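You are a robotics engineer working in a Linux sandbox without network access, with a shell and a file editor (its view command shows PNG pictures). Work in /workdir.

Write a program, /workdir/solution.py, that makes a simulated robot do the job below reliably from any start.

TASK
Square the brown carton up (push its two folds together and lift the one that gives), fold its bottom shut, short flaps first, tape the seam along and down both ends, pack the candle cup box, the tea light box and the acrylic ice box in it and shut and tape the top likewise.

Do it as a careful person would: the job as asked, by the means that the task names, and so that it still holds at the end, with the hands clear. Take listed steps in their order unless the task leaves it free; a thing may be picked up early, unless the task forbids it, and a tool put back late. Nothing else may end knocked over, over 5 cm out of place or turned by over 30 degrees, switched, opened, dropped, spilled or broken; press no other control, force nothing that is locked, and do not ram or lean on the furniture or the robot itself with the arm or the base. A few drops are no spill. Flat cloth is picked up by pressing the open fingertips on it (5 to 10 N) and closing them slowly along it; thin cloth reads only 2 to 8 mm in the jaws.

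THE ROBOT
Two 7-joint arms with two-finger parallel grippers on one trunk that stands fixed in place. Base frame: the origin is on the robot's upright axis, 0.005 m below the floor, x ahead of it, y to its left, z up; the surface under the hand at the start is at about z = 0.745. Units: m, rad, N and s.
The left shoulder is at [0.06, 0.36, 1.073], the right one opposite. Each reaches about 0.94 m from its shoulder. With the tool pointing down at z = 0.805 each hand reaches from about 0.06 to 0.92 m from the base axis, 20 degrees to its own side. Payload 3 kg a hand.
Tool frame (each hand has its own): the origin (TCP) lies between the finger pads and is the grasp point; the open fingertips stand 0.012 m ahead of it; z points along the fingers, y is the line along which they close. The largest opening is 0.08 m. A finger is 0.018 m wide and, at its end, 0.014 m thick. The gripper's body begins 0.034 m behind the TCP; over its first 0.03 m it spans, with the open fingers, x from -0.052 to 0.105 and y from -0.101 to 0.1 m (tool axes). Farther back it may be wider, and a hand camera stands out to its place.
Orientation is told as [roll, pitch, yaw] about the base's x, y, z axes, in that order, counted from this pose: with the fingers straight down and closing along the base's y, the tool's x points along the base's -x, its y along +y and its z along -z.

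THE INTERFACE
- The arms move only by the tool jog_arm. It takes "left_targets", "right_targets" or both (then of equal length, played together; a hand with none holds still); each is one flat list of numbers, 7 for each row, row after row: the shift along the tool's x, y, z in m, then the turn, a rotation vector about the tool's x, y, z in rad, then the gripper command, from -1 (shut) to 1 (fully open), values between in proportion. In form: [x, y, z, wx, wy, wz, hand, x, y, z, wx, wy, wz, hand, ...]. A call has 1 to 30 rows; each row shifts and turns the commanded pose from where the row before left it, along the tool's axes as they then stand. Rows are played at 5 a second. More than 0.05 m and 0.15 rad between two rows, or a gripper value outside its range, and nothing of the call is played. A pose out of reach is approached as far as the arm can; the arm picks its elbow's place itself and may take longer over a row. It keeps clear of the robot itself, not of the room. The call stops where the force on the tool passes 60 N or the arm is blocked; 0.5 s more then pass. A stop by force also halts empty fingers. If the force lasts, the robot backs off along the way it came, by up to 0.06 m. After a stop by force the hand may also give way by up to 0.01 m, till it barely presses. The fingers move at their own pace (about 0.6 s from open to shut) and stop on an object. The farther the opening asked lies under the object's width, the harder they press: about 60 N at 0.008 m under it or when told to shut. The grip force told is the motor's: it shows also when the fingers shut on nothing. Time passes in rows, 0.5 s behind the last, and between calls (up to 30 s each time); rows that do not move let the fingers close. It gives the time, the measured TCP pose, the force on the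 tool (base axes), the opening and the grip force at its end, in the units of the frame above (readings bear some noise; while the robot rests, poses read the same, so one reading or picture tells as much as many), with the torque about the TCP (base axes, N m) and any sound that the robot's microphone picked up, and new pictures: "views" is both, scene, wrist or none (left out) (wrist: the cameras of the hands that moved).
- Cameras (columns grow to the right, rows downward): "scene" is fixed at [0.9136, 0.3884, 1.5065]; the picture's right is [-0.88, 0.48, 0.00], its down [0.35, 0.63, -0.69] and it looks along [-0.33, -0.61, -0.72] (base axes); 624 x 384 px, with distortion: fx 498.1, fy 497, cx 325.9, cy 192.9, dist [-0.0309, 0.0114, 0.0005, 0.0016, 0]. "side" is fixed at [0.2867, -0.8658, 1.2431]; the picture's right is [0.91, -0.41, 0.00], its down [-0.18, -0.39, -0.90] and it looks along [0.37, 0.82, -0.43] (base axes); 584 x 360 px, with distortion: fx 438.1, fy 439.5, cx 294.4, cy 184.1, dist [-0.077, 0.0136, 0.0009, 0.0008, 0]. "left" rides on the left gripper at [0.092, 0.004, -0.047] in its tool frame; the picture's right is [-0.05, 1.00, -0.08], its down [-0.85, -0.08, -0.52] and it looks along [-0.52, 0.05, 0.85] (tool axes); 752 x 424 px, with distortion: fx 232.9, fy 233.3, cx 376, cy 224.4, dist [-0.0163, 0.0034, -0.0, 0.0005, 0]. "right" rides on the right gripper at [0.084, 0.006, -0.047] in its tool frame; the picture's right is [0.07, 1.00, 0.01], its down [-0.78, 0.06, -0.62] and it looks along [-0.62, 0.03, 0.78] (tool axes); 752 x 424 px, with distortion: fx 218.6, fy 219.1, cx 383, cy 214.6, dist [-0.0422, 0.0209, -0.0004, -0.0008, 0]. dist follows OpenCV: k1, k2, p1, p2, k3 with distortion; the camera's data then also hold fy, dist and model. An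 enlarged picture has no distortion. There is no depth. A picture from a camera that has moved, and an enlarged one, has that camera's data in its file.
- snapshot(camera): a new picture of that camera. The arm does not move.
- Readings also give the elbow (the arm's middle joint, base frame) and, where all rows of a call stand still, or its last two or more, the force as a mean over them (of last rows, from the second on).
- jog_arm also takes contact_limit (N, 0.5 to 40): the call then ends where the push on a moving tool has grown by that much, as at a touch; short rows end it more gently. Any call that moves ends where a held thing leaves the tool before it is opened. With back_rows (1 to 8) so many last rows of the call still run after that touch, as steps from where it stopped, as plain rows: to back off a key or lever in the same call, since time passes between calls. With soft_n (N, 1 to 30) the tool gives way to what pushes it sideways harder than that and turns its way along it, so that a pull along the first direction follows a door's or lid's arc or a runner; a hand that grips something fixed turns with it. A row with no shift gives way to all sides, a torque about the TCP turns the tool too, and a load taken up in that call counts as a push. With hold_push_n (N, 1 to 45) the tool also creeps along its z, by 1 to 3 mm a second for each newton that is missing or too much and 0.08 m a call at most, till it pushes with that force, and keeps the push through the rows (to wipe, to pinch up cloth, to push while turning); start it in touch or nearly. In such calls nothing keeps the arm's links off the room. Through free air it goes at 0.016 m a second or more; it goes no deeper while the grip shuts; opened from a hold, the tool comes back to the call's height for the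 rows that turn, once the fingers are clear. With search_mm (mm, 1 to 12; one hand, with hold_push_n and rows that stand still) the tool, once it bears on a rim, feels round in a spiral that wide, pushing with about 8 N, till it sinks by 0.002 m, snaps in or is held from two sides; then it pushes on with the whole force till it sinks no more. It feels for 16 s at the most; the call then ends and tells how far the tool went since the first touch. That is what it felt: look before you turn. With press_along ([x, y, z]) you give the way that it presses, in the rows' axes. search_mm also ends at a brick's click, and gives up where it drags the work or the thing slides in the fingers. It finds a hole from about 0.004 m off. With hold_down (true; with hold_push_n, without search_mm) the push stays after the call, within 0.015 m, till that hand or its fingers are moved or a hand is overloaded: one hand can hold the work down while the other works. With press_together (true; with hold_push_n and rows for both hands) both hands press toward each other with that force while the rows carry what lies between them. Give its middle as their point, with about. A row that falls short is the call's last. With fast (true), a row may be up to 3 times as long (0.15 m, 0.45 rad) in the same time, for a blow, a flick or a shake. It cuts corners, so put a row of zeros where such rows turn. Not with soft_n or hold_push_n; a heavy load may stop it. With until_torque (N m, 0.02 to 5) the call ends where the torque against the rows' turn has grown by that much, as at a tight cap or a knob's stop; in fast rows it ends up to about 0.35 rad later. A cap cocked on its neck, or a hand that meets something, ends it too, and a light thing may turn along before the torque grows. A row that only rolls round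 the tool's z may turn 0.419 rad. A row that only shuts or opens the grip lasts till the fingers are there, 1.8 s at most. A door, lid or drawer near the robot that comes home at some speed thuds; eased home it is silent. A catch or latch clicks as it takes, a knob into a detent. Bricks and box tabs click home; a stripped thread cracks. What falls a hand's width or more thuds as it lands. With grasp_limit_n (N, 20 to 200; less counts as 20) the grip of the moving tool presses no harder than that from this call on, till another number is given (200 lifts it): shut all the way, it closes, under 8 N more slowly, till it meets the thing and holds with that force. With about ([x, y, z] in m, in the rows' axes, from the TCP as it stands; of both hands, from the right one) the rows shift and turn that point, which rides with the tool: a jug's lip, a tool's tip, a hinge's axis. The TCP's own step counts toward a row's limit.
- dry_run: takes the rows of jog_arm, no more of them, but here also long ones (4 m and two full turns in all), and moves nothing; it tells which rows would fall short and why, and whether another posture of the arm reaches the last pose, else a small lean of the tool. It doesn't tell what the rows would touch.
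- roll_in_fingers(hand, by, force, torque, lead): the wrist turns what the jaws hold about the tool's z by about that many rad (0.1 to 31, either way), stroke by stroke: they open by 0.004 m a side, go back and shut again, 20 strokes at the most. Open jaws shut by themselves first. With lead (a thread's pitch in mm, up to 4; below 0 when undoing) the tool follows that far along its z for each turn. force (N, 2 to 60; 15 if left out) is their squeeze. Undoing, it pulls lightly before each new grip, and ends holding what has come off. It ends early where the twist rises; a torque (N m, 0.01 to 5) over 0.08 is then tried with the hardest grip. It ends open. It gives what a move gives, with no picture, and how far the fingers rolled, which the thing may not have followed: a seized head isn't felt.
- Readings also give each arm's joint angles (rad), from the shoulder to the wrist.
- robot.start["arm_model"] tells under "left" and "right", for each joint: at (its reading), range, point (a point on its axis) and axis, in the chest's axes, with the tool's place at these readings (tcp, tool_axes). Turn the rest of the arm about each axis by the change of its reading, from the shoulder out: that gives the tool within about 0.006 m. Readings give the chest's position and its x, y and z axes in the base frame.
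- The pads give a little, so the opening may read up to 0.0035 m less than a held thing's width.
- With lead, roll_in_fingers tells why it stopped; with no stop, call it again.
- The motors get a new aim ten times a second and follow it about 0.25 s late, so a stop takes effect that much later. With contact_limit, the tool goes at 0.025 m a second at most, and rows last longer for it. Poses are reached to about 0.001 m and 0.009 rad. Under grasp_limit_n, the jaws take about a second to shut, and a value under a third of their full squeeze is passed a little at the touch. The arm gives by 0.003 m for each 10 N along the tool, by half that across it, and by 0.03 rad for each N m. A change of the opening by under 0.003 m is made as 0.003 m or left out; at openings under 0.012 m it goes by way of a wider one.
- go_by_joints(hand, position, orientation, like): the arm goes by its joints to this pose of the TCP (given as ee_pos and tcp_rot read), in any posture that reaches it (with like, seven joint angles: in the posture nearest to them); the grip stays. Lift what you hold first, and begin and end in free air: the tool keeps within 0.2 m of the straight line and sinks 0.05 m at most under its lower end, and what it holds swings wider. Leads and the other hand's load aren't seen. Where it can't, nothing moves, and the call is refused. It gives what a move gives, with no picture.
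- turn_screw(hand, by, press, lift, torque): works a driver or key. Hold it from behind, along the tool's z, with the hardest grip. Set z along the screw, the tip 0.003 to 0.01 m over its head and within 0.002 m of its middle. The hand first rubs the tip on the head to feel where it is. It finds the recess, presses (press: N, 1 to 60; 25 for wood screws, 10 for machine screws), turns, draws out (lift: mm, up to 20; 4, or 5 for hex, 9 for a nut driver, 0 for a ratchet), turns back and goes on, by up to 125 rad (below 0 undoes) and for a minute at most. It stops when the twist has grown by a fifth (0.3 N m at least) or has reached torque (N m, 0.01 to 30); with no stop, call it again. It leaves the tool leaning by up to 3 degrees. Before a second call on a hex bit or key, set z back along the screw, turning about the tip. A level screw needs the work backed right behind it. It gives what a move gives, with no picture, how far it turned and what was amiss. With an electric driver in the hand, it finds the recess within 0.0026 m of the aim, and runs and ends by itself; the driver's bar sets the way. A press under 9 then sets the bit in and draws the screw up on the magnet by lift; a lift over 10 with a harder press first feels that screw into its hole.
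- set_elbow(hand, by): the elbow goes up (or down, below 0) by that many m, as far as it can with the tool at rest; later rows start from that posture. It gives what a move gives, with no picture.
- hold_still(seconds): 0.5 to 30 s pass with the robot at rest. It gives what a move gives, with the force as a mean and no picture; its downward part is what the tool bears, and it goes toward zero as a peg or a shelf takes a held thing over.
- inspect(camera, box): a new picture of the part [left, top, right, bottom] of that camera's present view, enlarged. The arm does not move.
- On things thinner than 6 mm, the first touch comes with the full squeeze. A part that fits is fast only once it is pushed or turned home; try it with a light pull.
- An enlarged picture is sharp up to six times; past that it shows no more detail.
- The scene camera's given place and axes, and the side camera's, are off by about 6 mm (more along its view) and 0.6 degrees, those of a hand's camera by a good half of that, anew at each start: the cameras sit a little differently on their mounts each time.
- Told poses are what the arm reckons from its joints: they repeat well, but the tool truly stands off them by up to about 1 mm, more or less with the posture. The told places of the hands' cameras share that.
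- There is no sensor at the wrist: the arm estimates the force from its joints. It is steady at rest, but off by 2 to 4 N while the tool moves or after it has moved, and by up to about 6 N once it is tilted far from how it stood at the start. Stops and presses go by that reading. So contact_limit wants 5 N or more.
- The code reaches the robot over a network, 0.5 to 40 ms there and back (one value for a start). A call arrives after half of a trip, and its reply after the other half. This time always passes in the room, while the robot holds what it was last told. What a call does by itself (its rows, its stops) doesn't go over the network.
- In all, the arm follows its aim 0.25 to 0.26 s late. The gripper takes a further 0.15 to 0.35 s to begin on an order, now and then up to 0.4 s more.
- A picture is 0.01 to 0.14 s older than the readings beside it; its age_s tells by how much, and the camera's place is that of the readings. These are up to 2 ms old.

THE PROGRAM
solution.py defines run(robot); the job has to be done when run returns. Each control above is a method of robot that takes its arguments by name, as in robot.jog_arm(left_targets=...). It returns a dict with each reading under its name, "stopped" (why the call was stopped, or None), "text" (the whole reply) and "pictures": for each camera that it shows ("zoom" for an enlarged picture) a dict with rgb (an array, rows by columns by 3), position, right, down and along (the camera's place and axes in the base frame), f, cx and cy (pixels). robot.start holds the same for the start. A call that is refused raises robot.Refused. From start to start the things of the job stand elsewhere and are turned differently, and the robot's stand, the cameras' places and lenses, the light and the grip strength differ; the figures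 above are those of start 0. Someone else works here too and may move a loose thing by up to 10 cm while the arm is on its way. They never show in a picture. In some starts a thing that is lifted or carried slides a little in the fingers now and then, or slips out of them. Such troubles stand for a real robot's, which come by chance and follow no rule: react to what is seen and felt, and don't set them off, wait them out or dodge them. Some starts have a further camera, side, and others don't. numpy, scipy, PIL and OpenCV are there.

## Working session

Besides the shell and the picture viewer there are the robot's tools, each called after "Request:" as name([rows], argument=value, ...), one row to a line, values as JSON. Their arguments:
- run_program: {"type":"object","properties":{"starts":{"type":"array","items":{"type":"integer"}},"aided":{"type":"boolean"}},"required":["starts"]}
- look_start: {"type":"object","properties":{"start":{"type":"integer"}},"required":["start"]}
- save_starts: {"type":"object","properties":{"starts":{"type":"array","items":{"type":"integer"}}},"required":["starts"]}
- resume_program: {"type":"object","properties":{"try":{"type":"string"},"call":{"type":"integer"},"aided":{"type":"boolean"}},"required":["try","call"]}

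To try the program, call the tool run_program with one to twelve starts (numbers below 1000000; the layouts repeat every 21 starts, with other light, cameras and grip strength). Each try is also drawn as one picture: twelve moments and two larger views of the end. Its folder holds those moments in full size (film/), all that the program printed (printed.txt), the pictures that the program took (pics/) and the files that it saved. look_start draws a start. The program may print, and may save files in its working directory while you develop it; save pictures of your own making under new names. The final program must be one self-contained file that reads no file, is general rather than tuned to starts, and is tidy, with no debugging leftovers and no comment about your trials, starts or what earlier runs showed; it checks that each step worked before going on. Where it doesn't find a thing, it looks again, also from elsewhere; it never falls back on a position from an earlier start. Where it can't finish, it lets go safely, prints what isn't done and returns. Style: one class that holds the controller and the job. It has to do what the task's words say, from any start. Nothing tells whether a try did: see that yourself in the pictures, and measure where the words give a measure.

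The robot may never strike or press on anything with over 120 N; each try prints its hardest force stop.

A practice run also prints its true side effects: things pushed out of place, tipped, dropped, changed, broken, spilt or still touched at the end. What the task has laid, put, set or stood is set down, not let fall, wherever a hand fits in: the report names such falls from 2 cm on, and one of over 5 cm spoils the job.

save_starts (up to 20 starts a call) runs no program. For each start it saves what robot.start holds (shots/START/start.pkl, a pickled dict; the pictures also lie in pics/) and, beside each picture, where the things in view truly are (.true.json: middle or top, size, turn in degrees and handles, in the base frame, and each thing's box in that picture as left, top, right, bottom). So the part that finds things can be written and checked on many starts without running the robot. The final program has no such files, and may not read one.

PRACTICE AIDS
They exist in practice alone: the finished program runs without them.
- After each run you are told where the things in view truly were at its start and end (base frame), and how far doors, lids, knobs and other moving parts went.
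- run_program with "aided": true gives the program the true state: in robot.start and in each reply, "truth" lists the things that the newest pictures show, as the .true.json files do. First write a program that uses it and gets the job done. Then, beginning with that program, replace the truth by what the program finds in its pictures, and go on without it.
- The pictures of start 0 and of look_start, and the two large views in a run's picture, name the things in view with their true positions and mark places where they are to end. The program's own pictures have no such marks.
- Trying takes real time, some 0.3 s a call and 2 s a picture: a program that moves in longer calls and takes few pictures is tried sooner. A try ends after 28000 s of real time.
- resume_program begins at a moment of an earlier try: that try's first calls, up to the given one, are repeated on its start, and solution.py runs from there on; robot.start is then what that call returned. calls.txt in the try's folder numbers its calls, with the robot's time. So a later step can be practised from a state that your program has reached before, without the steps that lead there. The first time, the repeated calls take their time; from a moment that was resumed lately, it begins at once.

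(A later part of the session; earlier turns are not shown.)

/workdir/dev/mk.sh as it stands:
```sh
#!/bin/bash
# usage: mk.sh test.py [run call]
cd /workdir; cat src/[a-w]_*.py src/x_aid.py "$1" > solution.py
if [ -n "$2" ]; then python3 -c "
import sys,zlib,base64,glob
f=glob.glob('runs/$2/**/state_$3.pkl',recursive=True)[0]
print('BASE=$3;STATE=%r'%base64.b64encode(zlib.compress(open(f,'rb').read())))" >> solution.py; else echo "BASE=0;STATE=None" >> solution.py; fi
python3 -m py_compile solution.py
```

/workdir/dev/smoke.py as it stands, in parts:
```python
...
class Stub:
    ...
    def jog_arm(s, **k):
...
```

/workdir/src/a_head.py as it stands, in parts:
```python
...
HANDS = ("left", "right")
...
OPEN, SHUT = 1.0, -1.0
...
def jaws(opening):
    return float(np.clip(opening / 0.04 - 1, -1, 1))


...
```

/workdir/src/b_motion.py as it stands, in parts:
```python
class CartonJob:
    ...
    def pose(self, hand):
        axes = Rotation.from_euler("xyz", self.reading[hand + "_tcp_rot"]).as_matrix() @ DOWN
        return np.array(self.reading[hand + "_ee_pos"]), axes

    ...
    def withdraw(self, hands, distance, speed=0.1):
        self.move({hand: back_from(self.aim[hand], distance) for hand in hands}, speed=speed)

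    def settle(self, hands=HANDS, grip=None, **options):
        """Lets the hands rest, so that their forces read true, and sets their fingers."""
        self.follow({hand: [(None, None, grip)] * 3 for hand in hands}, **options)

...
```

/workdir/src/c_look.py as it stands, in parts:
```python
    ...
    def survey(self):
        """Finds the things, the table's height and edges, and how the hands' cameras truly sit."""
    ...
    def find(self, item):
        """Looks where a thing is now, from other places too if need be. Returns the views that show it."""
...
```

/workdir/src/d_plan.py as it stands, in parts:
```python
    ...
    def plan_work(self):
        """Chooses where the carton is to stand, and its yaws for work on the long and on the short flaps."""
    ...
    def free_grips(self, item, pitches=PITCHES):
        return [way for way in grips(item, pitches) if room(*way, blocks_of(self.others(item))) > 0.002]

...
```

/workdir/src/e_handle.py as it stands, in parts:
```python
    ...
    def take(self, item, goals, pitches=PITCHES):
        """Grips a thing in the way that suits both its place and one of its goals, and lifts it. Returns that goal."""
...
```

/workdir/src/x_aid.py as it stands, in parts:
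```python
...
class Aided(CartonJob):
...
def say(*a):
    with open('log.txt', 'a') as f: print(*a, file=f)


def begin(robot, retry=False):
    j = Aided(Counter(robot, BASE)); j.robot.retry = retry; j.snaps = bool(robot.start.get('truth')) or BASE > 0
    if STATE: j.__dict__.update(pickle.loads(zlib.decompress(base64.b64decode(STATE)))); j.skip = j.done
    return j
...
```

```bash
cd /workdir && for r in 061_start14 075_start15 084_start24 084_start50 088_start15 088_start24 088_start58 101_start76 101_start78; do echo "## $r"; grep -n -E "grasp_limit|0\.0033" runs/$r/solution.py | cut -c1-170 | head -3; grep -B2 -A2 crack runs/$r/log.txt | cut -c1-130 | head -8; done
```

```text
## 061_start14
1017:        self.settle([hand], SHUT, grasp_limit_n=200 if item is self.gun else 20)
1060:        self.settle([hand], jaws(self.load_width() + 0.009), grasp_limit_n=200)
14 found: candle cup box off [-0. -1. -0.] yaw 0.6 support 0.80
16 approach: candle cup box off [-0. -1. -0.] yaw 0.6 | there off [-1. -2. -0.] yaw 0.5 | gain -0.00 support 0.51
  [20] ['heard: crack']
23 trouble:  L[ 2.6  0.2 -1.6] R[ 0.1  0.4 -1.1] | th 2.0  mid [ 0.424 -0.158  0.749] yaw -120.5 T [ 0.86 -0.51 -0.  ]
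TROUBLE require:57 < check_load:1030 < take:1023 < clear_away:1072 < make_room:1081 < make_room_to_open:1086 the candle cup box is
## 075_start15
1141:                    grasp_limit_n=200 if item is self.gun else 20)
1181:        self.settle([hand], jaws(self.load_width() + 0.009), grasp_limit_n=200)
32 found: tea light box off [-1.  1. -0.] yaw 0.3 support 0.88
34 approach: tea light box off [-1.  1. -0.] yaw 0.3 | there off [-0.  0. -0.] yaw 0.1 | gain 0.01 support 0.60
  [36] ['heard: crack']
40 trouble:  L[-1.5  0.8 -0.1] R[ 0.  -0.3 -2.2] | th 2.0  mid [ 0.73  -0.337  0.75 ] yaw -29.9 T [0.5  0.87 0.  ]
TROUBLE require:72 < check_load:1151 < take:1135 < clear_away:1193 < make_room:1204 < make_room_to_open:1209 the tea light box is 
## 084_start24
1252:            return self.follow({hand: [(None, None, SHUT)] * 6}, grasp_limit_n=200)
1254:            self.follow({hand: [(None, None, jaws(box.size[1] - 0.003))] * 6}, grasp_limit_n=20)
1300:        self.settle([hand], jaws(self.load_width() + 0.009), grasp_limit_n=200)
58 found: tea light box off [1. 0. 4.] yaw -0.1 support 0.89
61 approach: tea light box off [1. 0. 4.] yaw -0.1 | there off [-0. -0.  4.] yaw 0.2 | gain 0.00 support 0.84
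  [63] ['heard: crack', 'stopped in row 3 (right hand): the held thing left the tool; the commanded pose is now the measured one']
65 trouble:  L[-1.9 -2.7  0. ] R[ 0.4 -0.6  1.3] | th 2.0  mid [ 0.685 -0.066  0.741] yaw -73.5 T [0.96 0.28 0.  ]
TROUBLE require:75 < follow:864 < close_on:1254 < take:1241 < clear_away:1313 < make_room:1326 < make_room_to_open:1340 stopped in
## 084_start50
1252:            return self.follow({hand: [(None, None, SHUT)] * 6}, grasp_limit_n=200)
1254:            self.follow({hand: [(None, None, jaws(box.size[1] - 0.003))] * 6}, grasp_limit_n=20)
1300:        self.settle([hand], jaws(self.load_width() + 0.009), grasp_limit_n=200)
14 found: candle cup box off [ 0. -1.  0.] yaw -0.5 support 0.92
17 approach: candle cup box off [ 0. -1.  0.] yaw -0.5 | there off [ 1. -1.  0.] yaw -0.2 | gain 0.00 support 0.85
  [19] ['heard: crack', 'stopped in row 6 (left hand): the held thing left the tool; the commanded pose is now the measured one']
21 trouble:  L[ 1.2 -0.6 -1.5] R[-0.2 -1.9  0.7] | th 2.0  mid [ 0.685 -0.262  0.741] yaw -44.0 T [0.69 0.72 0.  ]
TROUBLE require:75 < follow:864 < close_on:1254 < take:1241 < clear_away:1313 < make_room:1326 < make_room_to_open:1340 stopped in
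--
60 found: tea light box off [-0. -2.  0.] yaw -0.9 support 0.79
62 approach: tea light box off [-0. -2.  0.] yaw -0.9 | there off [2. 0. 0.] yaw -0.4 | gain 0.00 support 0.63
## 088_start15
1252:            return self.follow({hand: [(None, None, SHUT)] * 6}, grasp_limit_n=200)
1254:            self.follow({hand: [(None, None, jaws(box.size[1] - 0.003))] * 6}, grasp_limit_n=20)
1300:        self.settle([hand], jaws(self.load_width() + 0.009), grasp_limit_n=200)
14 approach: candle cup box off [ 1.  1. -0.] yaw -0.0 | there off [-0.  3. -0.] yaw -0.7 | gain 0.01 support 0.47
T can 56.0>55.4 51.0>50.8  7.9 [2.6 7.5 0.8] 50.8  7.9
  [28] ['heard: crack', 'stopped in row 3 (right hand): the held thing left the tool; the commanded pose is now the measured one']
T can 56.0>55.9 50.4>45.5 17.7 CRACK [-0.1  0.1 -0.1] 50.4  0.1
T can 56.0>56.3 49.6>51.3  0.1 [-1.1 -0.4 -2.6] 51.3  0.1
54 approach: tea light box off [-0.  0. -0.] yaw -0.0 | there off [-2. -0. -0.] yaw 0.0 | gain -0.00 support 0.57 twist right 0.72
  [57] ['heard: crack', 'stopped in row 2 (right hand): the held thing left the tool; the commanded pose is now the measured one']
T tea 46.0>47.1 41.0>41.4  0.1 CRACK [-0.7 -2.   0.1] 41.4  0.2
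## 088_start24
1252:            return self.follow({hand: [(None, None, SHUT)] * 6}, grasp_limit_n=200)
1254:            self.follow({hand: [(None, None, jaws(box.size[1] - 0.003))] * 6}, grasp_limit_n=20)
1300:        self.settle([hand], jaws(self.load_width() + 0.009), grasp_limit_n=200)
14 approach: acrylic ice box off [ 1. -1.  0.] yaw -0.1 | there off [-1. -3.  0.] yaw 0.1 | gain 0.00 support 0.72
T acr 54.0>53.9 49.0>49.6  3.3 [ 4.4  4.7 -1.4] 49.6  2.9
  [28] ['heard: crack', 'stopped in row 5 (left hand): the held thing left the tool; the commanded pose is now the measured one']
T acr 54.0>53.6 48.4>57.7  3.1 CRACK [-0.6 -0.2 -2. ] 47.4  0.0
T acr 54.0>54.2 47.6>47.4  0.0 [-0.2  0.1 -2.6] 47.4  0.1
## 088_start58
1252:            return self.follow({hand: [(None, None, SHUT)] * 6}, grasp_limit_n=200)
1254:            self.follow({hand: [(None, None, jaws(box.size[1] - 0.003))] * 6}, grasp_limit_n=20)
1300:        self.settle([hand], jaws(self.load_width() + 0.009), grasp_limit_n=200)
  [11] ['stopped in row 10 (left hand']
14 approach: candle cup box off [ 0. -1. -0.] yaw -0.4 | there off [ 1. -0. -0.] yaw -0.2 | gain 0.00 support 0.78
  [17] ['heard: crack', 'stopped in row 2 (right hand): the held thing left the tool; the commanded pose is now the measured one']
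T can 56.0>55.9 51.0>46.7 25.7 CRACK [0.4 0.6 0. ] 51.3  0.1
T can 56.0>56.2 50.4>52.1  0.1 [-0.1 -0.3 -0.5] 52.1  0.0
## 101_start76
1273:            self.follow({hand: [(None, None, jaws(box.size[1] - 0.0033))] * 6})
14 found: candle cup box off [-1.  2. -0.] yaw -0.0 support 0.80
17 approach: candle cup box off [-1.  2. -0.] yaw -0.0 | there off [-1.  1. -0.] yaw 0.1 | gain -0.00 support 0.74
  [21] ['heard: crack', 'stopped in row 1 (right hand): the held thing left the tool; the commanded pose is now the measured one']
23 trouble:  L[-1.8 -0.8 -1.2] R[-1.4  1.3  0.8] | th 2.0  mid [ 0.629 -0.109  0.747] yaw -14.2 T [ 0.25  0.97 -0.  ]
TROUBLE require:76 < follow:878 < travel:914 < set_down:1311 < bring:1328 < clear_away:1349 < make_room:1361 < make_room_to_open:1
## 101_start78
1273:            self.follow({hand: [(None, None, jaws(box.size[1] - 0.0033))] * 6})
313 found: candle cup box off [ 1. -2. -2.] yaw -0.7 support 0.89
316 approach: candle cup box off [ 1. -2. -2.] yaw -0.7 | there off [-1. -1. -2.] yaw -0.7 | gain -0.00 support 0.82
  [318] ['heard: crack', 'stopped in row 6 (left hand): the held thing left the tool; the commanded pose is now the measured one']
320 trouble:  L[ 1.4 -0.9  0.4] R[-1.3  0.3 -1.7] | th 89.9 bb=90 fb=90 lb=90 rb=90 bt=-52 ft=-50 lt=-50 rt=-52 mid [ 0.592 -0.066
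TROUBLE require:76 < follow:878 < close_on:1273 < take:1260 < bring:1328 < clear_away:1349 < set_in:1640 < pack:1652 stopped in ro
```

```bash
cd /workdir && for r in runs/09[2-9]_* runs/100_*; do echo "## $r"; cat $r/printed.txt | cut -c1-200 | head -14; grep '^T ' $r/log.txt 2>/dev/null | cut -c1-200 | head -14; done 2>&1 | head -150
```

```text
## runs/092_start58
68.20 55.9/0 F[3.2, 1.4, 0.8]
69.50 46.7/25 F[1.9, 1.3, 2.7] CRACK STOP
['time: 69.5', "right joints allow a turn about the tool's z of: [3.316, -2.793]", 'heard: crack', 'stopped in row 2 (right hand): the held thing left the tool; the commanded pose is now the measured 
70.50 51.3/0 F[2.6, 1.5, 0.9]
71.50 51.3/0 F[2.7, 1.7, 0.9]
72.50 51.3/0 F[2.7, 1.8, 0.9]
## runs/093_start58
68.20 55.9/0 F[3.2, 1.4, 0.8]
69.50 46.7/25 F[1.9, 1.3, 2.7] CRACK STOP
['time: 69.5', "right joints allow a turn about the tool's z of: [3.316, -2.793]", 'heard: crack', 'stopped in row 1 (right hand): the held thing left the tool; the commanded pose is now the measured 
70.50 51.3/0 F[2.6, 1.5, 0.9]
71.50 51.3/0 F[2.7, 1.7, 0.9]
72.50 51.3/0 F[2.7, 1.8, 0.9]
## runs/094_start58
68.20 55.9/0 F[3.2, 1.4, 0.8]
69.50 52.1/0 F[2.2, 1.7, -0.3]
['time: 69.5', "right joints allow a turn about the tool's z of: [3.491, -2.793]"]
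70.50 52.1/0 F[2.2, 1.8, -0.4]
71.60 52.1/0 F[2.2, 1.8, -0.5]
72.60 52.1/0 F[2.3, 1.8, -0.6]
## runs/095_start50
T candle cup box right
T 0 -1.0/3 -1.0/3 -1.0/4 -1.0/3
T 1 -1.0/3 -1.0/3 -1.0/3 -1.0/4
T 2 -1.0/4 -1.0/2 -1.0/3 -1.0/3
T 3 -1.0/4 -1.0/3 -1.0/3 -1.0/3
T 4 -1.0/3 -1.0/4 -1.0/4 -1.0/3
T 5 -1.0/3 -1.0/3 -1.0/3 -1.0/4
T 6 -1.0/3 -1.0/3 -1.0/3 -1.0/3
T 7 -1.0/3 -1.0/3 -1.0/4 -1.0/3
T 8 -1.0/3 -1.0/3 -1.0/4 -1.0/3
T 9 -1.0/3 -1.0/3 -1.0/3 -1.0/3
T 10 -1.0/3 -1.0/3 -1.0/3 -1.0/3
T 11 -1.0/3 -1.0/4 -1.0/3 -1.0/3
T 12 -1.3/5 -1.3/5 -1.3/5 -1.3/5
## runs/096_start58
69.40 46.7/25 F[2.8, 0.6, 2.9] CRACK STOP
70.10 51.3/0 F[3.5, 1.7, 1.4]
70.80 51.3/0 F[3.3, 1.8, 1.3]
71.50 51.3/0 F[3.5, 1.8, 1.2]
## runs/097_start58
46.7/26CS 1.2s
## runs/098_start58
5 8.0>3.00:3.9/0 0.9s | 6.9>2.00:3.1/0 1.0s | 5.8>1.00:2.0/0 0.9s |
3.2 3.9>0.50:0.1/0 1.2s | 3.1>0.25:0.1/0 1.3s | 3.5>0.00:0.4/0 1.2s | 2.7>-0.25:0.1/1 1.2s | 3.1>-0.50:-0.3/3 1.3s | 2.7>-0.75:-0.7/10 1.2s | 2.3>-1.00:-5.3/26CS 1.2s |
## runs/099_start14
T can r 4.5: 16 -2.0..-2.6 10..14 | 5.5: 10 -3.2..-3.5 10..14 | 3.8: 0 | CRACK
T tea l 4.5: 16 -1.7..-1.7 15..17 | 5.5: 10 -1.7..-1.9 16..17 | 3.8: 10 -1.7..-1.7 11..13 | 7.0: 6 -1.9..-1.9 16..17 | 60.0: 3 -1.9..-1.9 16..17 |
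T acr r 4.5: 16 -0.8..-0.8 16..17 | 5.5: 10 -0.8..-0.8 16..17 | 3.8: 10 -0.8..-0.8 16..17 | 7.0: 6 -0.8..-0.8 16..17 | 60.0: 3 -0.8..-1.0 16..17 |
## runs/099_start15
T can r 4.5: 16 -2.1..-2.5 10..13 | 5.5: 10 -2.7..-3.2 11..13 | 3.8: 10 -2.5..-2.7 5..9 | 7.0: 6 -4.3..-4.5 12..14 | 60.0: 0 | CRACK
T tea r 4.5: 16 -2.0..-2.4 10..13 | 5.5: 10 -2.4..-3.1 11..14 | 3.8: 10 -2.4..-2.6 4..7 | 7.0: 3 -4.2..-4.2 14..16 | CRACK
T acr r 4.5: 16 -0.9..-1.4 15..19 | 5.5: 10 -1.2..-1.4 17..18 | 3.8: 10 -0.9..-1.2 12..15 | 7.0: 6 -1.2..-1.2 17..18 | 60.0: 3 -1.2..-1.4 18..18 |
## runs/099_start22
T can r 4.5: 16 -0.4..-0.4 16..18 | 5.5: 10 -0.4..-0.4 17..18 | 3.8: 10 -0.4..-0.4 17..19 | 7.0: 6 -0.4..-0.4 17..19 | 60.0: 3 -0.4..-0.4 18..19 |
T tea r 4.5: 16 -0.4..-0.4 17..19 | 5.5: 10 -0.4..-0.4 17..19 | 3.8: 10 -0.4..-0.4 17..19 | 7.0: 6 -0.4..-0.4 18..19 | 60.0: 3 -0.4..-0.4 18..19 |
T acr r 4.5: 16 -0.4..-0.4 18..19 | 5.5: 10 -0.4..-0.4 17..19 | 3.8: 10 -0.4..-0.4 18..19 | 7.0: 6 -0.4..-0.4 18..19 | 60.0: 3 -0.4..-0.4 18..19 |
## runs/099_start50
T can r 4.5: 0 | CRACK
T tea r 4.5: 0 | CRACK
T acr l 4.5: 16 -2.7..-2.7 8..10 | 5.5: 10 -3.4..-3.8 6..10 | 3.8: 2 -3.1..-3.4 3..4 | CRACK
## runs/100_start14
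T can r 3.2: 12 -1.3..-1.3 10..12 | 3.2: 8 -1.3..-1.3 11..12 | 4.0: 8 -1.8..-2.0 10..12 |
T tea r 3.2: 12 -1.0..-1.0 11..12 | 3.2: 8 -1.0..-1.0 10..12 | 4.0: 8 -1.1..-1.5 16..17 |
T acr r 3.2: 12 -0.8..-1.0 16..16 | 3.2: 8 -0.8..-1.0 15..16 | 4.0: 8 -1.0..-1.0 17..22 |
## runs/100_start24
T acr l 3.2: 12 -1.0..-1.0 8..12 | 3.2: 8 -1.0..-1.0 8..9 | 4.0: 8 -1.3..-1.3 12..13 |
## runs/100_start50
T can r 3.2: 0 | CRACK
T tea r 3.2: 2 -2.2..-2.2 3..6 | CRACK
T acr l 3.2: 12 -1.4..-1.7 6..9 | 3.2: 8 -1.4..-1.4 6..7 | 4.0: 8 -1.7..-2.1 9..10 |
```

```bash
cd /workdir && cat > tmp/t.py <<'EOF'

def run(robot):
    s = begin(robot); s.skip = 0; s.survey(); s.plan_work()
    def g(h, w, n, **k):
        o = robot.jog_arm(**{h + '_targets': [0, 0, 0, 0, 0, 0, jaws(w / 1000)] * n}, **k)
        return '%.1f/%.0f' % (o[h + '_finger_gap'] * 1000, o[h + '_finger_force'])
    def close_on(self, h, item):
        say('T full', g(h, 0, 6))
        for d in (0.3, 0.6, 0.8, 1.0, 1.2, 1.4, 1.6, 1.9, 2.2, 2.6, 3.3, 5):
            g(h, 38, 3)
            say('T %.1f' % d, *[g(h, 22 - d, 1) for _ in range(7)])
        raise RuntimeError
    Aided.close_on = close_on
    try: s.take(s.gun, [s.gun])
    except RuntimeError as e: say('T', e)
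EOF
dev/mk.sh tmp/t.py
```

```text
(no output)
```

Request:
run_program(starts=[76,50,58])

```text
start 76: the program ran to its end; ended at 148 s after 112 calls; force stops 0; side effects: carton taper is still touched; picture: runs/103_start76/film.png
truly, at the start (base frame, m): brown carton middle [0.564, -0.093, 0.742], turned -14.0 degrees; candle cup box middle [0.702, 0.075, 0.762], turned 83.0 degrees; brown carton inside top [0.553, -0.136, 0.812], turned -14.0 degrees; tea light box middle [0.631, 0.121, 0.76], turned -104.0 degrees; acrylic ice box middle [0.487, 0.17, 0.761], turned 55.0 degrees; red tape gun middle [0.541, -0.353, 0.77], turned 57.0 degrees; brown carton left bottom flap middle [0.518, -0.165, 0.749], turned to 0.0 degrees (shut 90.0, open 0.0); brown carton front bottom flap middle [0.543, -0.175, 0.742], turned to 0.0 degrees (shut 90.0, open 0.0); brown carton left wall middle [0.537, -0.086, 0.749], turned to 2.0 degrees (shut 90.0, open 0.0); brown carton back bottom flap middle [0.674, -0.208, 0.751], turned to 0.0 degrees (shut 90.0, open 0.0); brown carton left top flap middle [0.557, -0.007, 0.749], turned to 0.0 degrees (shut 90.0, open 0.0); brown carton right bottom flap middle [0.702, -0.211, 0.745], turned to -0.0 degrees (shut 90.0, open 0.0); brown carton back wall middle [0.695, -0.126, 0.751], turned to 178.0 degrees (shut 90.0, open 0.0); brown carton front top flap middle [0.585, -0.01, 0.742], turned to 0.0 degrees (shut 90.0, open 0.0); brown carton back top flap middle [0.716, -0.043, 0.751], turned to 0.0 degrees (shut 90.0, open 0.0)
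truly, at the end (base frame, m): brown carton middle [0.564, -0.093, 0.742], turned -14.0 degrees; candle cup box middle [0.702, 0.075, 0.762], turned 83.0 degrees; brown carton inside top [0.553, -0.136, 0.812], turned -14.0 degrees; tea light box middle [0.631, 0.121, 0.76], turned -104.0 degrees; acrylic ice box middle [0.487, 0.17, 0.761], turned 55.0 degrees; red tape gun middle [0.542, -0.353, 0.77], turned 57.0 degrees; brown carton front bottom flap middle [0.543, -0.175, 0.742], turned to 0.0 degrees (shut 90.0, open 0.0); brown carton left bottom flap middle [0.518, -0.165, 0.749], turned to 0.0 degrees (shut 90.0, open 0.0); brown carton back bottom flap middle [0.674, -0.208, 0.751], turned to 0.0 degrees (shut 90.0, open 0.0); brown carton right bottom flap middle [0.702, -0.211, 0.745], turned to -0.0 degrees (shut 90.0, open 0.0); brown carton left wall middle [0.537, -0.086, 0.749], turned to 2.0 degrees (shut 90.0, open 0.0); brown carton back wall middle [0.695, -0.126, 0.751], turned to 178.0 degrees (shut 90.0, open 0.0); brown carton front top flap middle [0.585, -0.01, 0.742], turned to 0.0 degrees (shut 90.0, open 0.0); brown carton left top flap middle [0.557, -0.007, 0.749], turned to 0.0 degrees (shut 90.0, open 0.0); brown carton back top flap middle [0.716, -0.043, 0.751], turned to 0.0 degrees (shut 90.0, open 0.0)
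truly, parts that move: brown carton left bottom flap turns from 90 (shut) to 0 (open) degrees: 0 at the start, 0 to 0 on the way, 0 at the end; brown carton front bottom flap turns from 90 (shut) to 0 (open) degrees: 0 at the start, 0 to 0 on the way, 0 at the end; brown carton left wall turns from 90 (shut) to 0 (open) degrees: 2 at the start, 2 to 2 on the way, 2 at the end; brown carton back bottom flap turns from 90 (shut) to 0 (open) degrees: 0 at the start, 0 to 0 on the way, 0 at the end; brown carton left top flap turns from 90 (shut) to 0 (open) degrees: 0 at the start, 0 to 0 on the way, 0 at the end; brown carton right bottom flap turns from 90 (shut) to 0 (open) degrees: -0 at the start, -0 to -0 on the way, -0 at the end; brown carton back wall turns from 90 (shut) to 0 (open) degrees: 178 at the start, 178 to 178 on the way, 178 at the end; brown carton front top flap turns from 90 (shut) to 0 (open) degrees: 0 at the start, 0 to 0 on the way, 0 at the end

start 50: the program ran to its end; ended at 59 s after 14 calls; force stops 0; side effects: none; picture: runs/103_start50/film.png
truly, at the start (base frame, m): brown carton middle [0.636, -0.215, 0.737], turned -44.0 degrees; candle cup box middle [0.482, -0.029, 0.756], turned -85.0 degrees; brown carton inside top [0.605, -0.247, 0.806], turned -44.0 degrees; tea light box middle [0.668, 0.028, 0.754], turned 157.0 degrees; acrylic ice box middle [0.658, 0.187, 0.755], turned -68.0 degrees; brown carton left bottom flap middle [0.56, -0.254, 0.743], turned to 0.0 degrees (shut 90.0, open 0.0); brown carton front bottom flap middle [0.577, -0.276, 0.737], turned to 0.0 degrees (shut 90.0, open 0.0); brown carton left wall middle [0.616, -0.196, 0.743], turned to 2.0 degrees (shut 90.0, open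 0.0); brown carton left top flap middle [0.673, -0.137, 0.743], turned to 0.0 degrees (shut 90.0, open 0.0); brown carton back bottom flap middle [0.674, -0.37, 0.745], turned to 0.0 degrees (shut 90.0, open 0.0); brown carton front top flap middle [0.695, -0.154, 0.737], turned to 0.0 degrees (shut 90.0, open 0.0); brown carton right bottom flap middle [0.697, -0.386, 0.739], turned to -0.0 degrees (shut 90.0, open 0.0); brown carton back wall middle [0.733, -0.309, 0.745], turned to 178.0 degrees (shut 90.0, open 0.0)
truly, at the end (base frame, m): brown carton middle [0.636, -0.215, 0.737], turned -44.0 degrees; candle cup box middle [0.482, -0.029, 0.756], turned -85.0 degrees; brown carton inside top [0.605, -0.247, 0.806], turned -44.0 degrees; tea light box middle [0.668, 0.028, 0.754], turned 157.0 degrees; acrylic ice box middle [0.658, 0.187, 0.755], turned -68.0 degrees; brown carton right top flap middle [0.81, -0.269, 0.739], turned to -0.0 degrees (shut 90.0, open 0.0); brown carton right wall middle [0.753, -0.328, 0.739], turned to 2.0 degrees (shut 90.0, open 0.0); brown carton back top flap middle [0.792, -0.247, 0.745], turned to 0.0 degrees (shut 90.0, open 0.0); brown carton back wall middle [0.733, -0.309, 0.745], turned to 178.0 degrees (shut 90.0, open 0.0); red tape gun middle [1.004, -0.321, 0.764], turned 84.0 degrees; brown carton right bottom flap middle [0.697, -0.386, 0.739], turned to -0.0 degrees (shut 90.0, open 0.0); brown carton back bottom flap middle [0.674, -0.37, 0.745], turned to 0.0 degrees (shut 90.0, open 0.0); brown carton front top flap middle [0.695, -0.154, 0.737], turned to 0.0 degrees (shut 90.0, open 0.0); brown carton left top flap middle [0.673, -0.137, 0.743], turned to 0.0 degrees (shut 90.0, open 0.0); brown carton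 left wall middle [0.616, -0.196, 0.743], turned to 2.0 degrees (shut 90.0, open 0.0); brown carton front bottom flap middle [0.577, -0.276, 0.737], turned to 0.0 degrees (shut 90.0, open 0.0)
truly, parts that move: brown carton left bottom flap turns from 90 (shut) to 0 (open) degrees: 0 at the start, 0 to 0 on the way, 0 at the end; brown carton front bottom flap turns from 90 (shut) to 0 (open) degrees: 0 at the start, 0 to 0 on the way, 0 at the end; brown carton left wall turns from 90 (shut) to 0 (open) degrees: 2 at the start, 2 to 2 on the way, 2 at the end; brown carton left top flap turns from 90 (shut) to 0 (open) degrees: 0 at the start, 0 to 0 on the way, 0 at the end; brown carton back bottom flap turns from 90 (shut) to 0 (open) degrees: 0 at the start, 0 to 0 on the way, 0 at the end; brown carton front top flap turns from 90 (shut) to 0 (open) degrees: 0 at the start, 0 to 0 on the way, 0 at the end; brown carton right bottom flap turns from 90 (shut) to 0 (open) degrees: -0 at the start, -0 to -0 on the way, -0 at the end; brown carton back wall turns from 90 (shut) to 0 (open) degrees: 178 at the start, 178 to 178 on the way, 178 at the end

start 58: the program ran to its end; ended at 148 s after 112 calls; force stops 0; side effects: carton taper is still touched; picture: runs/103_start58/film.png
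truly, at the start (base frame, m): brown carton middle [0.633, -0.108, 0.739], turned -49.0 degrees; candle cup box middle [0.797, 0.009, 0.758], turned 81.0 degrees; brown carton inside top [0.599, -0.137, 0.808], turned -49.0 degrees; tea light box middle [0.603, 0.132, 0.756], turned 58.0 degrees; acrylic ice box middle [0.516, 0.178, 0.757], turned 110.0 degrees; brown carton left top flap middle [0.676, -0.034, 0.745], turned to 0.0 degrees (shut 90.0, open 0.0); brown carton left wall middle [0.615, -0.087, 0.745], turned to 2.0 degrees (shut 90.0, open 0.0); brown carton front bottom flap middle [0.568, -0.163, 0.739], turned to 0.0 degrees (shut 90.0, open 0.0); brown carton left bottom flap middle [0.553, -0.14, 0.745], turned to 0.0 degrees (shut 90.0, open 0.0); brown carton back bottom flap middle [0.656, -0.266, 0.747], turned to 0.0 degrees (shut 90.0, open 0.0); brown carton front top flap middle [0.697, -0.053, 0.739], turned to 0.0 degrees (shut 90.0, open 0.0); brown carton right bottom flap middle [0.677, -0.284, 0.741], turned to -0.0 degrees (shut 90.0, open 0.0); brown carton back wall middle [0.72, -0.21, 0.747], turned to 178.0 degrees (shut 90.0, open 0.0); red tape gun middle [0.688, -0.446, 0.766], turned -41.0 degrees; brown carton right wall middle [0.739, -0.231, 0.741], turned to 2.0 degrees (shut 90.0, open 0.0)
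truly, at the end (base frame, m): candle cup box middle [0.797, 0.009, 0.758], turned 81.0 degrees; brown carton inside top [0.599, -0.137, 0.808], turned -49.0 degrees; tea light box middle [0.603, 0.132, 0.756], turned 58.0 degrees; acrylic ice box middle [0.516, 0.178, 0.757], turned 110.0 degrees; red tape gun middle [0.689, -0.445, 0.766], turned -41.0 degrees; brown carton right bottom flap middle [0.677, -0.284, 0.741], turned to -0.0 degrees (shut 90.0, open 0.0); brown carton back bottom flap middle [0.656, -0.266, 0.747], turned to 0.0 degrees (shut 90.0, open 0.0); brown carton right wall middle [0.739, -0.231, 0.741], turned to 2.0 degrees (shut 90.0, open 0.0); brown carton back wall middle [0.72, -0.21, 0.747], turned to 178.0 degrees (shut 90.0, open 0.0); brown carton front bottom flap middle [0.568, -0.163, 0.739], turned to 0.0 degrees (shut 90.0, open 0.0); brown carton left bottom flap middle [0.553, -0.14, 0.745], turned to 0.0 degrees (shut 90.0, open 0.0); brown carton back top flap middle [0.785, -0.155, 0.747], turned to 0.0 degrees (shut 90.0, open 0.0); brown carton left wall middle [0.615, -0.087, 0.745], turned to 2.0 degrees (shut 90.0, open 0.0); brown carton front top flap middle [0.697, -0.053, 0.739], turned to 0.0 degrees (shut 90.0, open 0.0); brown carton left top flap middle [0.676, -0.034, 0.745], turned to 0.0 degrees (shut 90.0, open 0.0)
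truly, parts that move: brown carton left top flap turns from 90 (shut) to 0 (open) degrees: 0 at the start, 0 to 0 on the way, 0 at the end; brown carton left wall turns from 90 (shut) to 0 (open) degrees: 2 at the start, 2 to 2 on the way, 2 at the end; brown carton front bottom flap turns from 90 (shut) to 0 (open) degrees: 0 at the start, 0 to 0 on the way, 0 at the end; brown carton left bottom flap turns from 90 (shut) to 0 (open) degrees: 0 at the start, 0 to 0 on the way, 0 at the end; brown carton back bottom flap turns from 90 (shut) to 0 (open) degrees: 0 at the start, 0 to 0 on the way, 0 at the end; brown carton front top flap turns from 90 (shut) to 0 (open) degrees: 0 at the start, 0 to 0 on the way, 0 at the end; brown carton right bottom flap turns from 90 (shut) to 0 (open) degrees: -0 at the start, -0 to -0 on the way, -0 at the end; brown carton back wall turns from 90 (shut) to 0 (open) degrees: 178 at the start, 178 to 178 on the way, 178 at the end
```

```bash
cd /workdir && for r in runs/103_*; do echo "## $r"; grep '^T ' $r/log.txt | cut -c1-200; done
```

```text
## runs/103_start50
T a pose was out of reach
## runs/103_start58
T full 22.0/45
T 0.3 22.0/0 22.0/0 22.0/0 22.0/0 22.0/0 22.0/0 22.0/0
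T 0.6 22.0/5 22.0/4 22.0/5 22.0/5 22.0/5 22.0/5 22.0/5
T 0.8 22.0/4 22.0/4 22.0/4 22.0/4 22.0/5 22.0/4 22.0/4
T 1.0 22.0/18 22.0/9 22.0/9 22.0/9 22.0/9 22.0/9 22.0/9
T 1.2 22.0/14 22.0/14 22.0/14 22.0/13 22.0/13 22.0/13 22.0/13
T 1.4 22.0/13 22.0/13 22.0/13 22.0/14 22.0/13 22.0/13 22.0/13
T 1.6 22.0/9 22.0/8 22.0/9 22.0/9 22.0/9 22.0/9 22.0/9
T 1.9 22.0/13 22.0/13 22.0/14 22.0/13 22.0/13 22.0/13 22.0/14
T 2.2 22.0/18 22.0/18 22.0/18 22.0/18 22.0/18 22.0/18 22.0/18
T 2.6 22.0/22 22.0/23 22.0/23 22.0/22 22.0/22 22.0/23 22.0/23
T 3.3 22.0/27 22.0/27 22.0/27 22.0/28 22.0/27 22.0/27 22.0/27
T 5.0 22.0/45 22.0/45 22.0/45 22.0/45 22.0/45 22.0/45 22.0/45
T 
## runs/103_start76
T full 22.0/36
T 0.3 22.0/0 22.0/0 22.0/0 22.0/0 22.0/1 22.0/0 22.0/0
T 0.6 22.0/4 22.0/3 22.0/4 22.0/4 22.0/4 22.0/4 22.0/3
T 0.8 22.0/4 22.0/3 22.0/4 22.0/4 22.0/4 22.0/4 22.0/3
T 1.0 22.0/7 22.0/7 22.0/7 22.0/7 22.0/7 22.0/7 22.0/7
T 1.2 22.0/11 22.0/11 22.0/11 22.0/11 22.0/11 22.0/11 22.0/11
T 1.4 22.0/11 22.0/11 22.0/10 22.0/11 22.0/11 22.0/11 22.0/11
T 1.6 22.0/8 22.0/7 22.0/7 22.0/7 22.0/8 22.0/7 22.0/7
T 1.9 22.0/11 22.0/11 22.0/10 22.0/11 22.0/10 22.0/11 22.0/10
T 2.2 22.0/14 22.0/15 22.0/14 22.0/14 22.0/14 22.0/14 22.0/14
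T 2.6 22.0/14 22.0/14 22.0/14 22.0/15 22.0/14 22.0/14 22.0/14
T 3.3 22.0/21 22.0/21 22.0/21 22.0/22 22.0/21 22.0/22 22.0/22
T 5.0 22.0/33 22.0/32 22.0/32 22.0/33 22.0/33 22.0/32 22.0/32
T 
```

```bash
cd /workdir && sed -n '/^def run(robot)/,$p' runs/098_start58/solution.py | cut -c1-220 | head -30; sed -n '/^def run(robot)/,$p' runs/100_start50/solution.py | cut -c1-220 | head -40; cat runs/101_start76/calls.txt | sed -n 17,24p | cut -c1-200
```

```text
def run(robot):
    def j(w): return (52 + w) / 40 - 1
    def rd(o): return '%.1f/%.0f' % (o['right_finger_gap'] * 1000 - 52, o['right_finger_force']) + 'C' * ('crack' in o['text']) + 'S' * bool(o['stopped'])
    def g(w, n=1, x=0, **k):
        return robot.jog_arm(right_targets=[x, 0, 0, 0, 0, 0, j(w)] * n, **k)
    for step, values in ((5, (3, 2, 1)), (3.2, np.arange(0.5, -2.3, -0.25)), (4, np.arange(0.5, -2.3, -0.25)), (8, np.arange(0.5, -2.3, -0.25)), (5, np.arange(0.5, -2.3, -0.25))):
        out = []
        for a in values:
            g(a + step + 8, 2); p = g(a + step, 2); o = g(a, 1); t = o['time'] - p['time']
            if not o['stopped']: o = g(a, 3)
            out.append('%s>%.2f:%s %.1fs |' % (rd(p)[:-2], a, rd(o), t))
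            if 'C' in out[-1] or 'S' in out[-1]: print(step, *out); return
        print(step, *out)
def run(robot):
    s = begin(robot); s.skip = 0; s.survey(); rng = np.random.default_rng(1)
    def g(h, w, n, **k):
        return robot.jog_arm(**{h + '_targets': [0, 0, 0, 0, 0, 0, jaws(w / 1000)] * n}, **k)
    def close_on(h, item):
        w = item.size[1] * 1000; out = []
        for d, n, two in ((3.2, 12, 1), (3.2, 8, 0), (4, 8, 1)):
            R = []
            for k in range(n):
                g(h, w + 16 + rng.uniform(-4, 0), 2, grasp_limit_n=200)
                o = robot.jog_arm(**{h + '_targets': [0, 0, 0, 0, 0, 0, jaws((w + 0.8) / 1000)] * 2 * two + [0, 0, 0, 0, 0, 0, jaws((w - d) / 1000)] * 6})
                if 'crack' in o['text'] or o['stopped']: break
                R.append((o[h + '_finger_gap'] * 1000 - w, o[h + '_finger_force']))
            R = np.array(R).reshape(-1, 2)
            out.append('%.1f: %d' % (d, len(R)) + (' %.1f..%.1f %.0f..%.0f' % (R[:, 0].max(), R[:, 0].min(), R[:, 1].min(), R[:, 1].max()) if len(R) else '') + ' |')
            if len(R) < n: out.append('CRACK'); break
        say('T', item.name[:3], h[0], *out)
        raise RuntimeError
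    s.close_on = close_on
    for b in s.boxes:
        if not s.free_grips(b): continue
        for attempt in range(2):
            try: s.find(b); s.take(b, [b])
            except RuntimeError as e:
                s.aim = {h: s.pose(h) for h in HANDS}; s.settle(HANDS, jaws(0.068)); s.withdraw(HANDS, 0.04); s.settle(HANDS, OPEN)
                if not str(e): break
BASE=0;STATE=None
17 78.9 s jog_arm
18 81.6 s jog_arm
19 84.0 s jog_arm
20 85.9 s jog_arm
21 86.4 s jog_arm
22 86.4 s snapshot
23 86.4 s snapshot
24 87.7 s jog_arm
```

```bash
cd /workdir && cat > tmp/t.py <<'EOF'

def run(robot):
    import time
    s = begin(robot); s.skip = 0; s.survey()
    def g(h, w, n, **k):
        return robot.jog_arm(**{h + '_targets': [0, 0, 0, 0, 0, 0, jaws(w / 1000)] * n}, **k)
    d = robot.dry_run(left_targets=[0, 0, 0, 0, 0, 0, 1]); say('T dry', list(d))
    def peek(h):
        return robot.dry_run(**{h + '_targets': [0, 0, 0, 0, 0, 0, 1]}) if 'left_finger_gap' in d else robot.snapshot(camera='scene')
    def series(h, w, a, n=12, dt=0.07):
        o = g(h, w + a, 1); t0 = o['time']; out = []
        for k in range(n):
            out.append('%.1f/%.0f' % (o[h + '_finger_gap'] * 1000 - w, o[h + '_finger_force']) + 'C' * ('crack' in o['text']))
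            time.sleep(dt); o = peek(h)
        say('T %.2f (%.1fs):' % (a, o['time'] - t0), *out)
        return any('C' in x for x in out)
    def close_on(self, h, item):
        w = item.size[1] * 1000; say('T', item.name, h)
        for a in (12, 7, 3):
            series(h, w, a, 8)
        for a in (-0.3, -0.5, -0.7, -0.85, -1.0, -1.2, -1.5, -2, -2.5, -3.3):
            g(h, w + 9, 3)
            if series(h, w, a): break
            o = g(h, w + a, 5); say('T   then %.1f/%.0f' % (o[h + '_finger_gap'] * 1000 - w, o[h + '_finger_force']), 'crack' in o['text'])
            if 'crack' in o['text']: break
        raise RuntimeError
    Aided.close_on = close_on
    for b in s.boxes[:1]:
        try: s.find(b); s.take(b, [b])
        except RuntimeError as e: say('T', e)
EOF
dev/mk.sh tmp/t.py
```

```text
(no output)
```

Request:
run_program(starts=[76])

```text
start 76: the program crashed; ended at 65 s after 20 calls; force stops 0; side effects: none; picture: runs/104_start76/film.png
truly, at the start (base frame, m): brown carton middle [0.564, -0.093, 0.742], turned -14.0 degrees; candle cup box middle [0.702, 0.075, 0.762], turned 83.0 degrees; brown carton inside top [0.553, -0.136, 0.812], turned -14.0 degrees; tea light box middle [0.631, 0.121, 0.76], turned -104.0 degrees; acrylic ice box middle [0.487, 0.17, 0.761], turned 55.0 degrees; red tape gun middle [0.541, -0.353, 0.77], turned 57.0 degrees; brown carton left bottom flap middle [0.518, -0.165, 0.749], turned to 0.0 degrees (shut 90.0, open 0.0); brown carton front bottom flap middle [0.543, -0.175, 0.742], turned to 0.0 degrees (shut 90.0, open 0.0); brown carton left wall middle [0.537, -0.086, 0.749], turned to 2.0 degrees (shut 90.0, open 0.0); brown carton back bottom flap middle [0.674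, -0.208, 0.751], turned to 0.0 degrees (shut 90.0, open 0.0); brown carton left top flap middle [0.557, -0.007, 0.749], turned to 0.0 degrees (shut 90.0, open 0.0); brown carton right bottom flap middle [0.702, -0.211, 0.745], turned to -0.0 degrees (shut 90.0, open 0.0); brown carton back wall middle [0.695, -0.126, 0.751], turned to 178.0 degrees (shut 90.0, open 0.0); brown carton front top flap middle [0.585, -0.01, 0.742], turned to 0.0 degrees (shut 90.0, open 0.0); brown carton back top flap middle [0.716, -0.043, 0.751], turned to 0.0 degrees (shut 90.0, open 0.0)
truly, at the end (base frame, m): brown carton middle [0.564, -0.093, 0.742], turned -14.0 degrees; candle cup box middle [0.702, 0.075, 0.762], turned 83.0 degrees; brown carton inside top [0.553, -0.136, 0.812], turned -14.0 degrees; tea light box middle [0.631, 0.121, 0.76], turned -104.0 degrees; acrylic ice box middle [0.487, 0.17, 0.761], turned 55.0 degrees; brown carton back top flap middle [0.716, -0.043, 0.751], turned to 0.0 degrees (shut 90.0, open 0.0); brown carton right top flap middle [0.742, -0.054, 0.745], turned to -0.0 degrees (shut 90.0, open 0.0); brown carton front top flap middle [0.585, -0.01, 0.742], turned to 0.0 degrees (shut 90.0, open 0.0); brown carton left top flap middle [0.557, -0.007, 0.749], turned to 0.0 degrees (shut 90.0, open 0.0); brown carton back wall middle [0.695, -0.126, 0.751], turned to 178.0 degrees (shut 90.0, open 0.0); brown carton left wall middle [0.537, -0.086, 0.749], turned to 2.0 degrees (shut 90.0, open 0.0); brown carton back bottom flap middle [0.674, -0.208, 0.751], turned to 0.0 degrees (shut 90.0, open 0.0); brown carton right bottom flap middle [0.702, -0.211, 0.745], turned to -0.0 degrees (shut 90.0, open 0.0); brown carton front bottom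 flap middle [0.543, -0.175, 0.742], turned to 0.0 degrees (shut 90.0, open 0.0); brown carton left bottom flap middle [0.518, -0.165, 0.749], turned to 0.0 degrees (shut 90.0, open 0.0); leaflet middle [0.971, -0.206, 0.873], turned -108.0 degrees
truly, parts that move: brown carton left bottom flap turns from 90 (shut) to 0 (open) degrees: 0 at the start, 0 to 0 on the way, 0 at the end; brown carton front bottom flap turns from 90 (shut) to 0 (open) degrees: 0 at the start, 0 to 0 on the way, 0 at the end; brown carton left wall turns from 90 (shut) to 0 (open) degrees: 2 at the start, 2 to 2 on the way, 2 at the end; brown carton back bottom flap turns from 90 (shut) to 0 (open) degrees: 0 at the start, 0 to 0 on the way, 0 at the end; brown carton left top flap turns from 90 (shut) to 0 (open) degrees: 0 at the start, 0 to 0 on the way, 0 at the end; brown carton right bottom flap turns from 90 (shut) to 0 (open) degrees: -0 at the start, -0 to -0 on the way, -0 at the end; brown carton back wall turns from 90 (shut) to 0 (open) degrees: 178 at the start, 178 to 178 on the way, 178 at the end; brown carton front top flap turns from 90 (shut) to 0 (open) degrees: 0 at the start, 0 to 0 on the way, 0 at the end
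Traceback (most recent call last):
  File "solution.py", line 1977, in run
    try: s.find(b); s.take(b, [b])
                    ~~~~~~^^^^^^^^
  File "solution.py", line 1260, in take
    self.close_on(hand, item)
    ~~~~~~~~~~~~~^^^^^^^^^^^^
  File "solution.py", line 1968, in close_on
    series(h, w, a, 8)
    ~~~~~~^^^^^^^^^^^^
  File "solution.py", line 1961, in series
    out.append('%.1f/%.0f' % (o[h + '_finger_gap'] * 1000 - w, o[h + '_finger_force']) + 'C' * ('crack' in o['text']))
                              ~^^^^^^^^^^^^^^^^^^^
KeyError: 'left_finger_gap'
```

```bash
cd /workdir && for r in runs/104_*; do echo "## $r"; grep '^T ' $r/log.txt | cut -c1-200; done
```

```text
## runs/104_start76
T dry ['stopped', 'text', 'every row is in reach', 'pictures']
T candle cup box left
```

```bash
cd /workdir && cat > tmp/t.py <<'EOF'

def run(robot):
    s = begin(robot); s.skip = 0; s.survey(); rng = np.random.default_rng(1)
    def g(h, w, n, **k):
        return robot.jog_arm(**{h + '_targets': [0, 0, 0, 0, 0, 0, jaws(w / 1000)] * n}, **k)
    def close_on(self, h, item):
        w = item.size[1] * 1000; say('T', item.name, h)
        rd = lambda o: '%.1f/%.0f' % (o[h + '_finger_gap'] * 1000 - w, o[h + '_finger_force']) + 'C' * ('crack' in o['text'])
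        if item is s.boxes[0]:
            for pre in (80, w + 12):
                out = []
                for a in np.arange(5, 3, -0.2):
                    g(h, pre, 3); out.append('%.1f:%s,%s' % (a, rd(g(h, w + a, 2))[:-2], rd(g(h, w + a, 4))[:-2]))
                say('T free', pre, *out)
        for a in (-0.3, -0.5, -0.7, -0.85, -1.0, -1.3, -1.6, -2, -2.5):
            out = []
            for k in range(4):
                g(h, min(80, w + rng.uniform(9, 16)), 3); out.append(rd(g(h, w + a, 2)) + ',' + rd(g(h, w + a, 6)))
                if 'C' in out[-1]: break
            say('T %.2f:' % a, *out)
            if 'C' in out[-1]: break
        raise RuntimeError
    Aided.close_on = close_on
    for b in s.boxes:
        if not s.free_grips(b): continue
        for attempt in range(2):
            try: s.find(b); s.take(b, [b])
            except RuntimeError as e:
                s.aim = {h: s.pose(h) for h in HANDS}; s.settle(HANDS, jaws(0.068)); s.withdraw(HANDS, 0.04); s.settle(HANDS, OPEN)
                if not str(e): break
EOF
dev/mk.sh tmp/t.py
```

```text
(no output)
```

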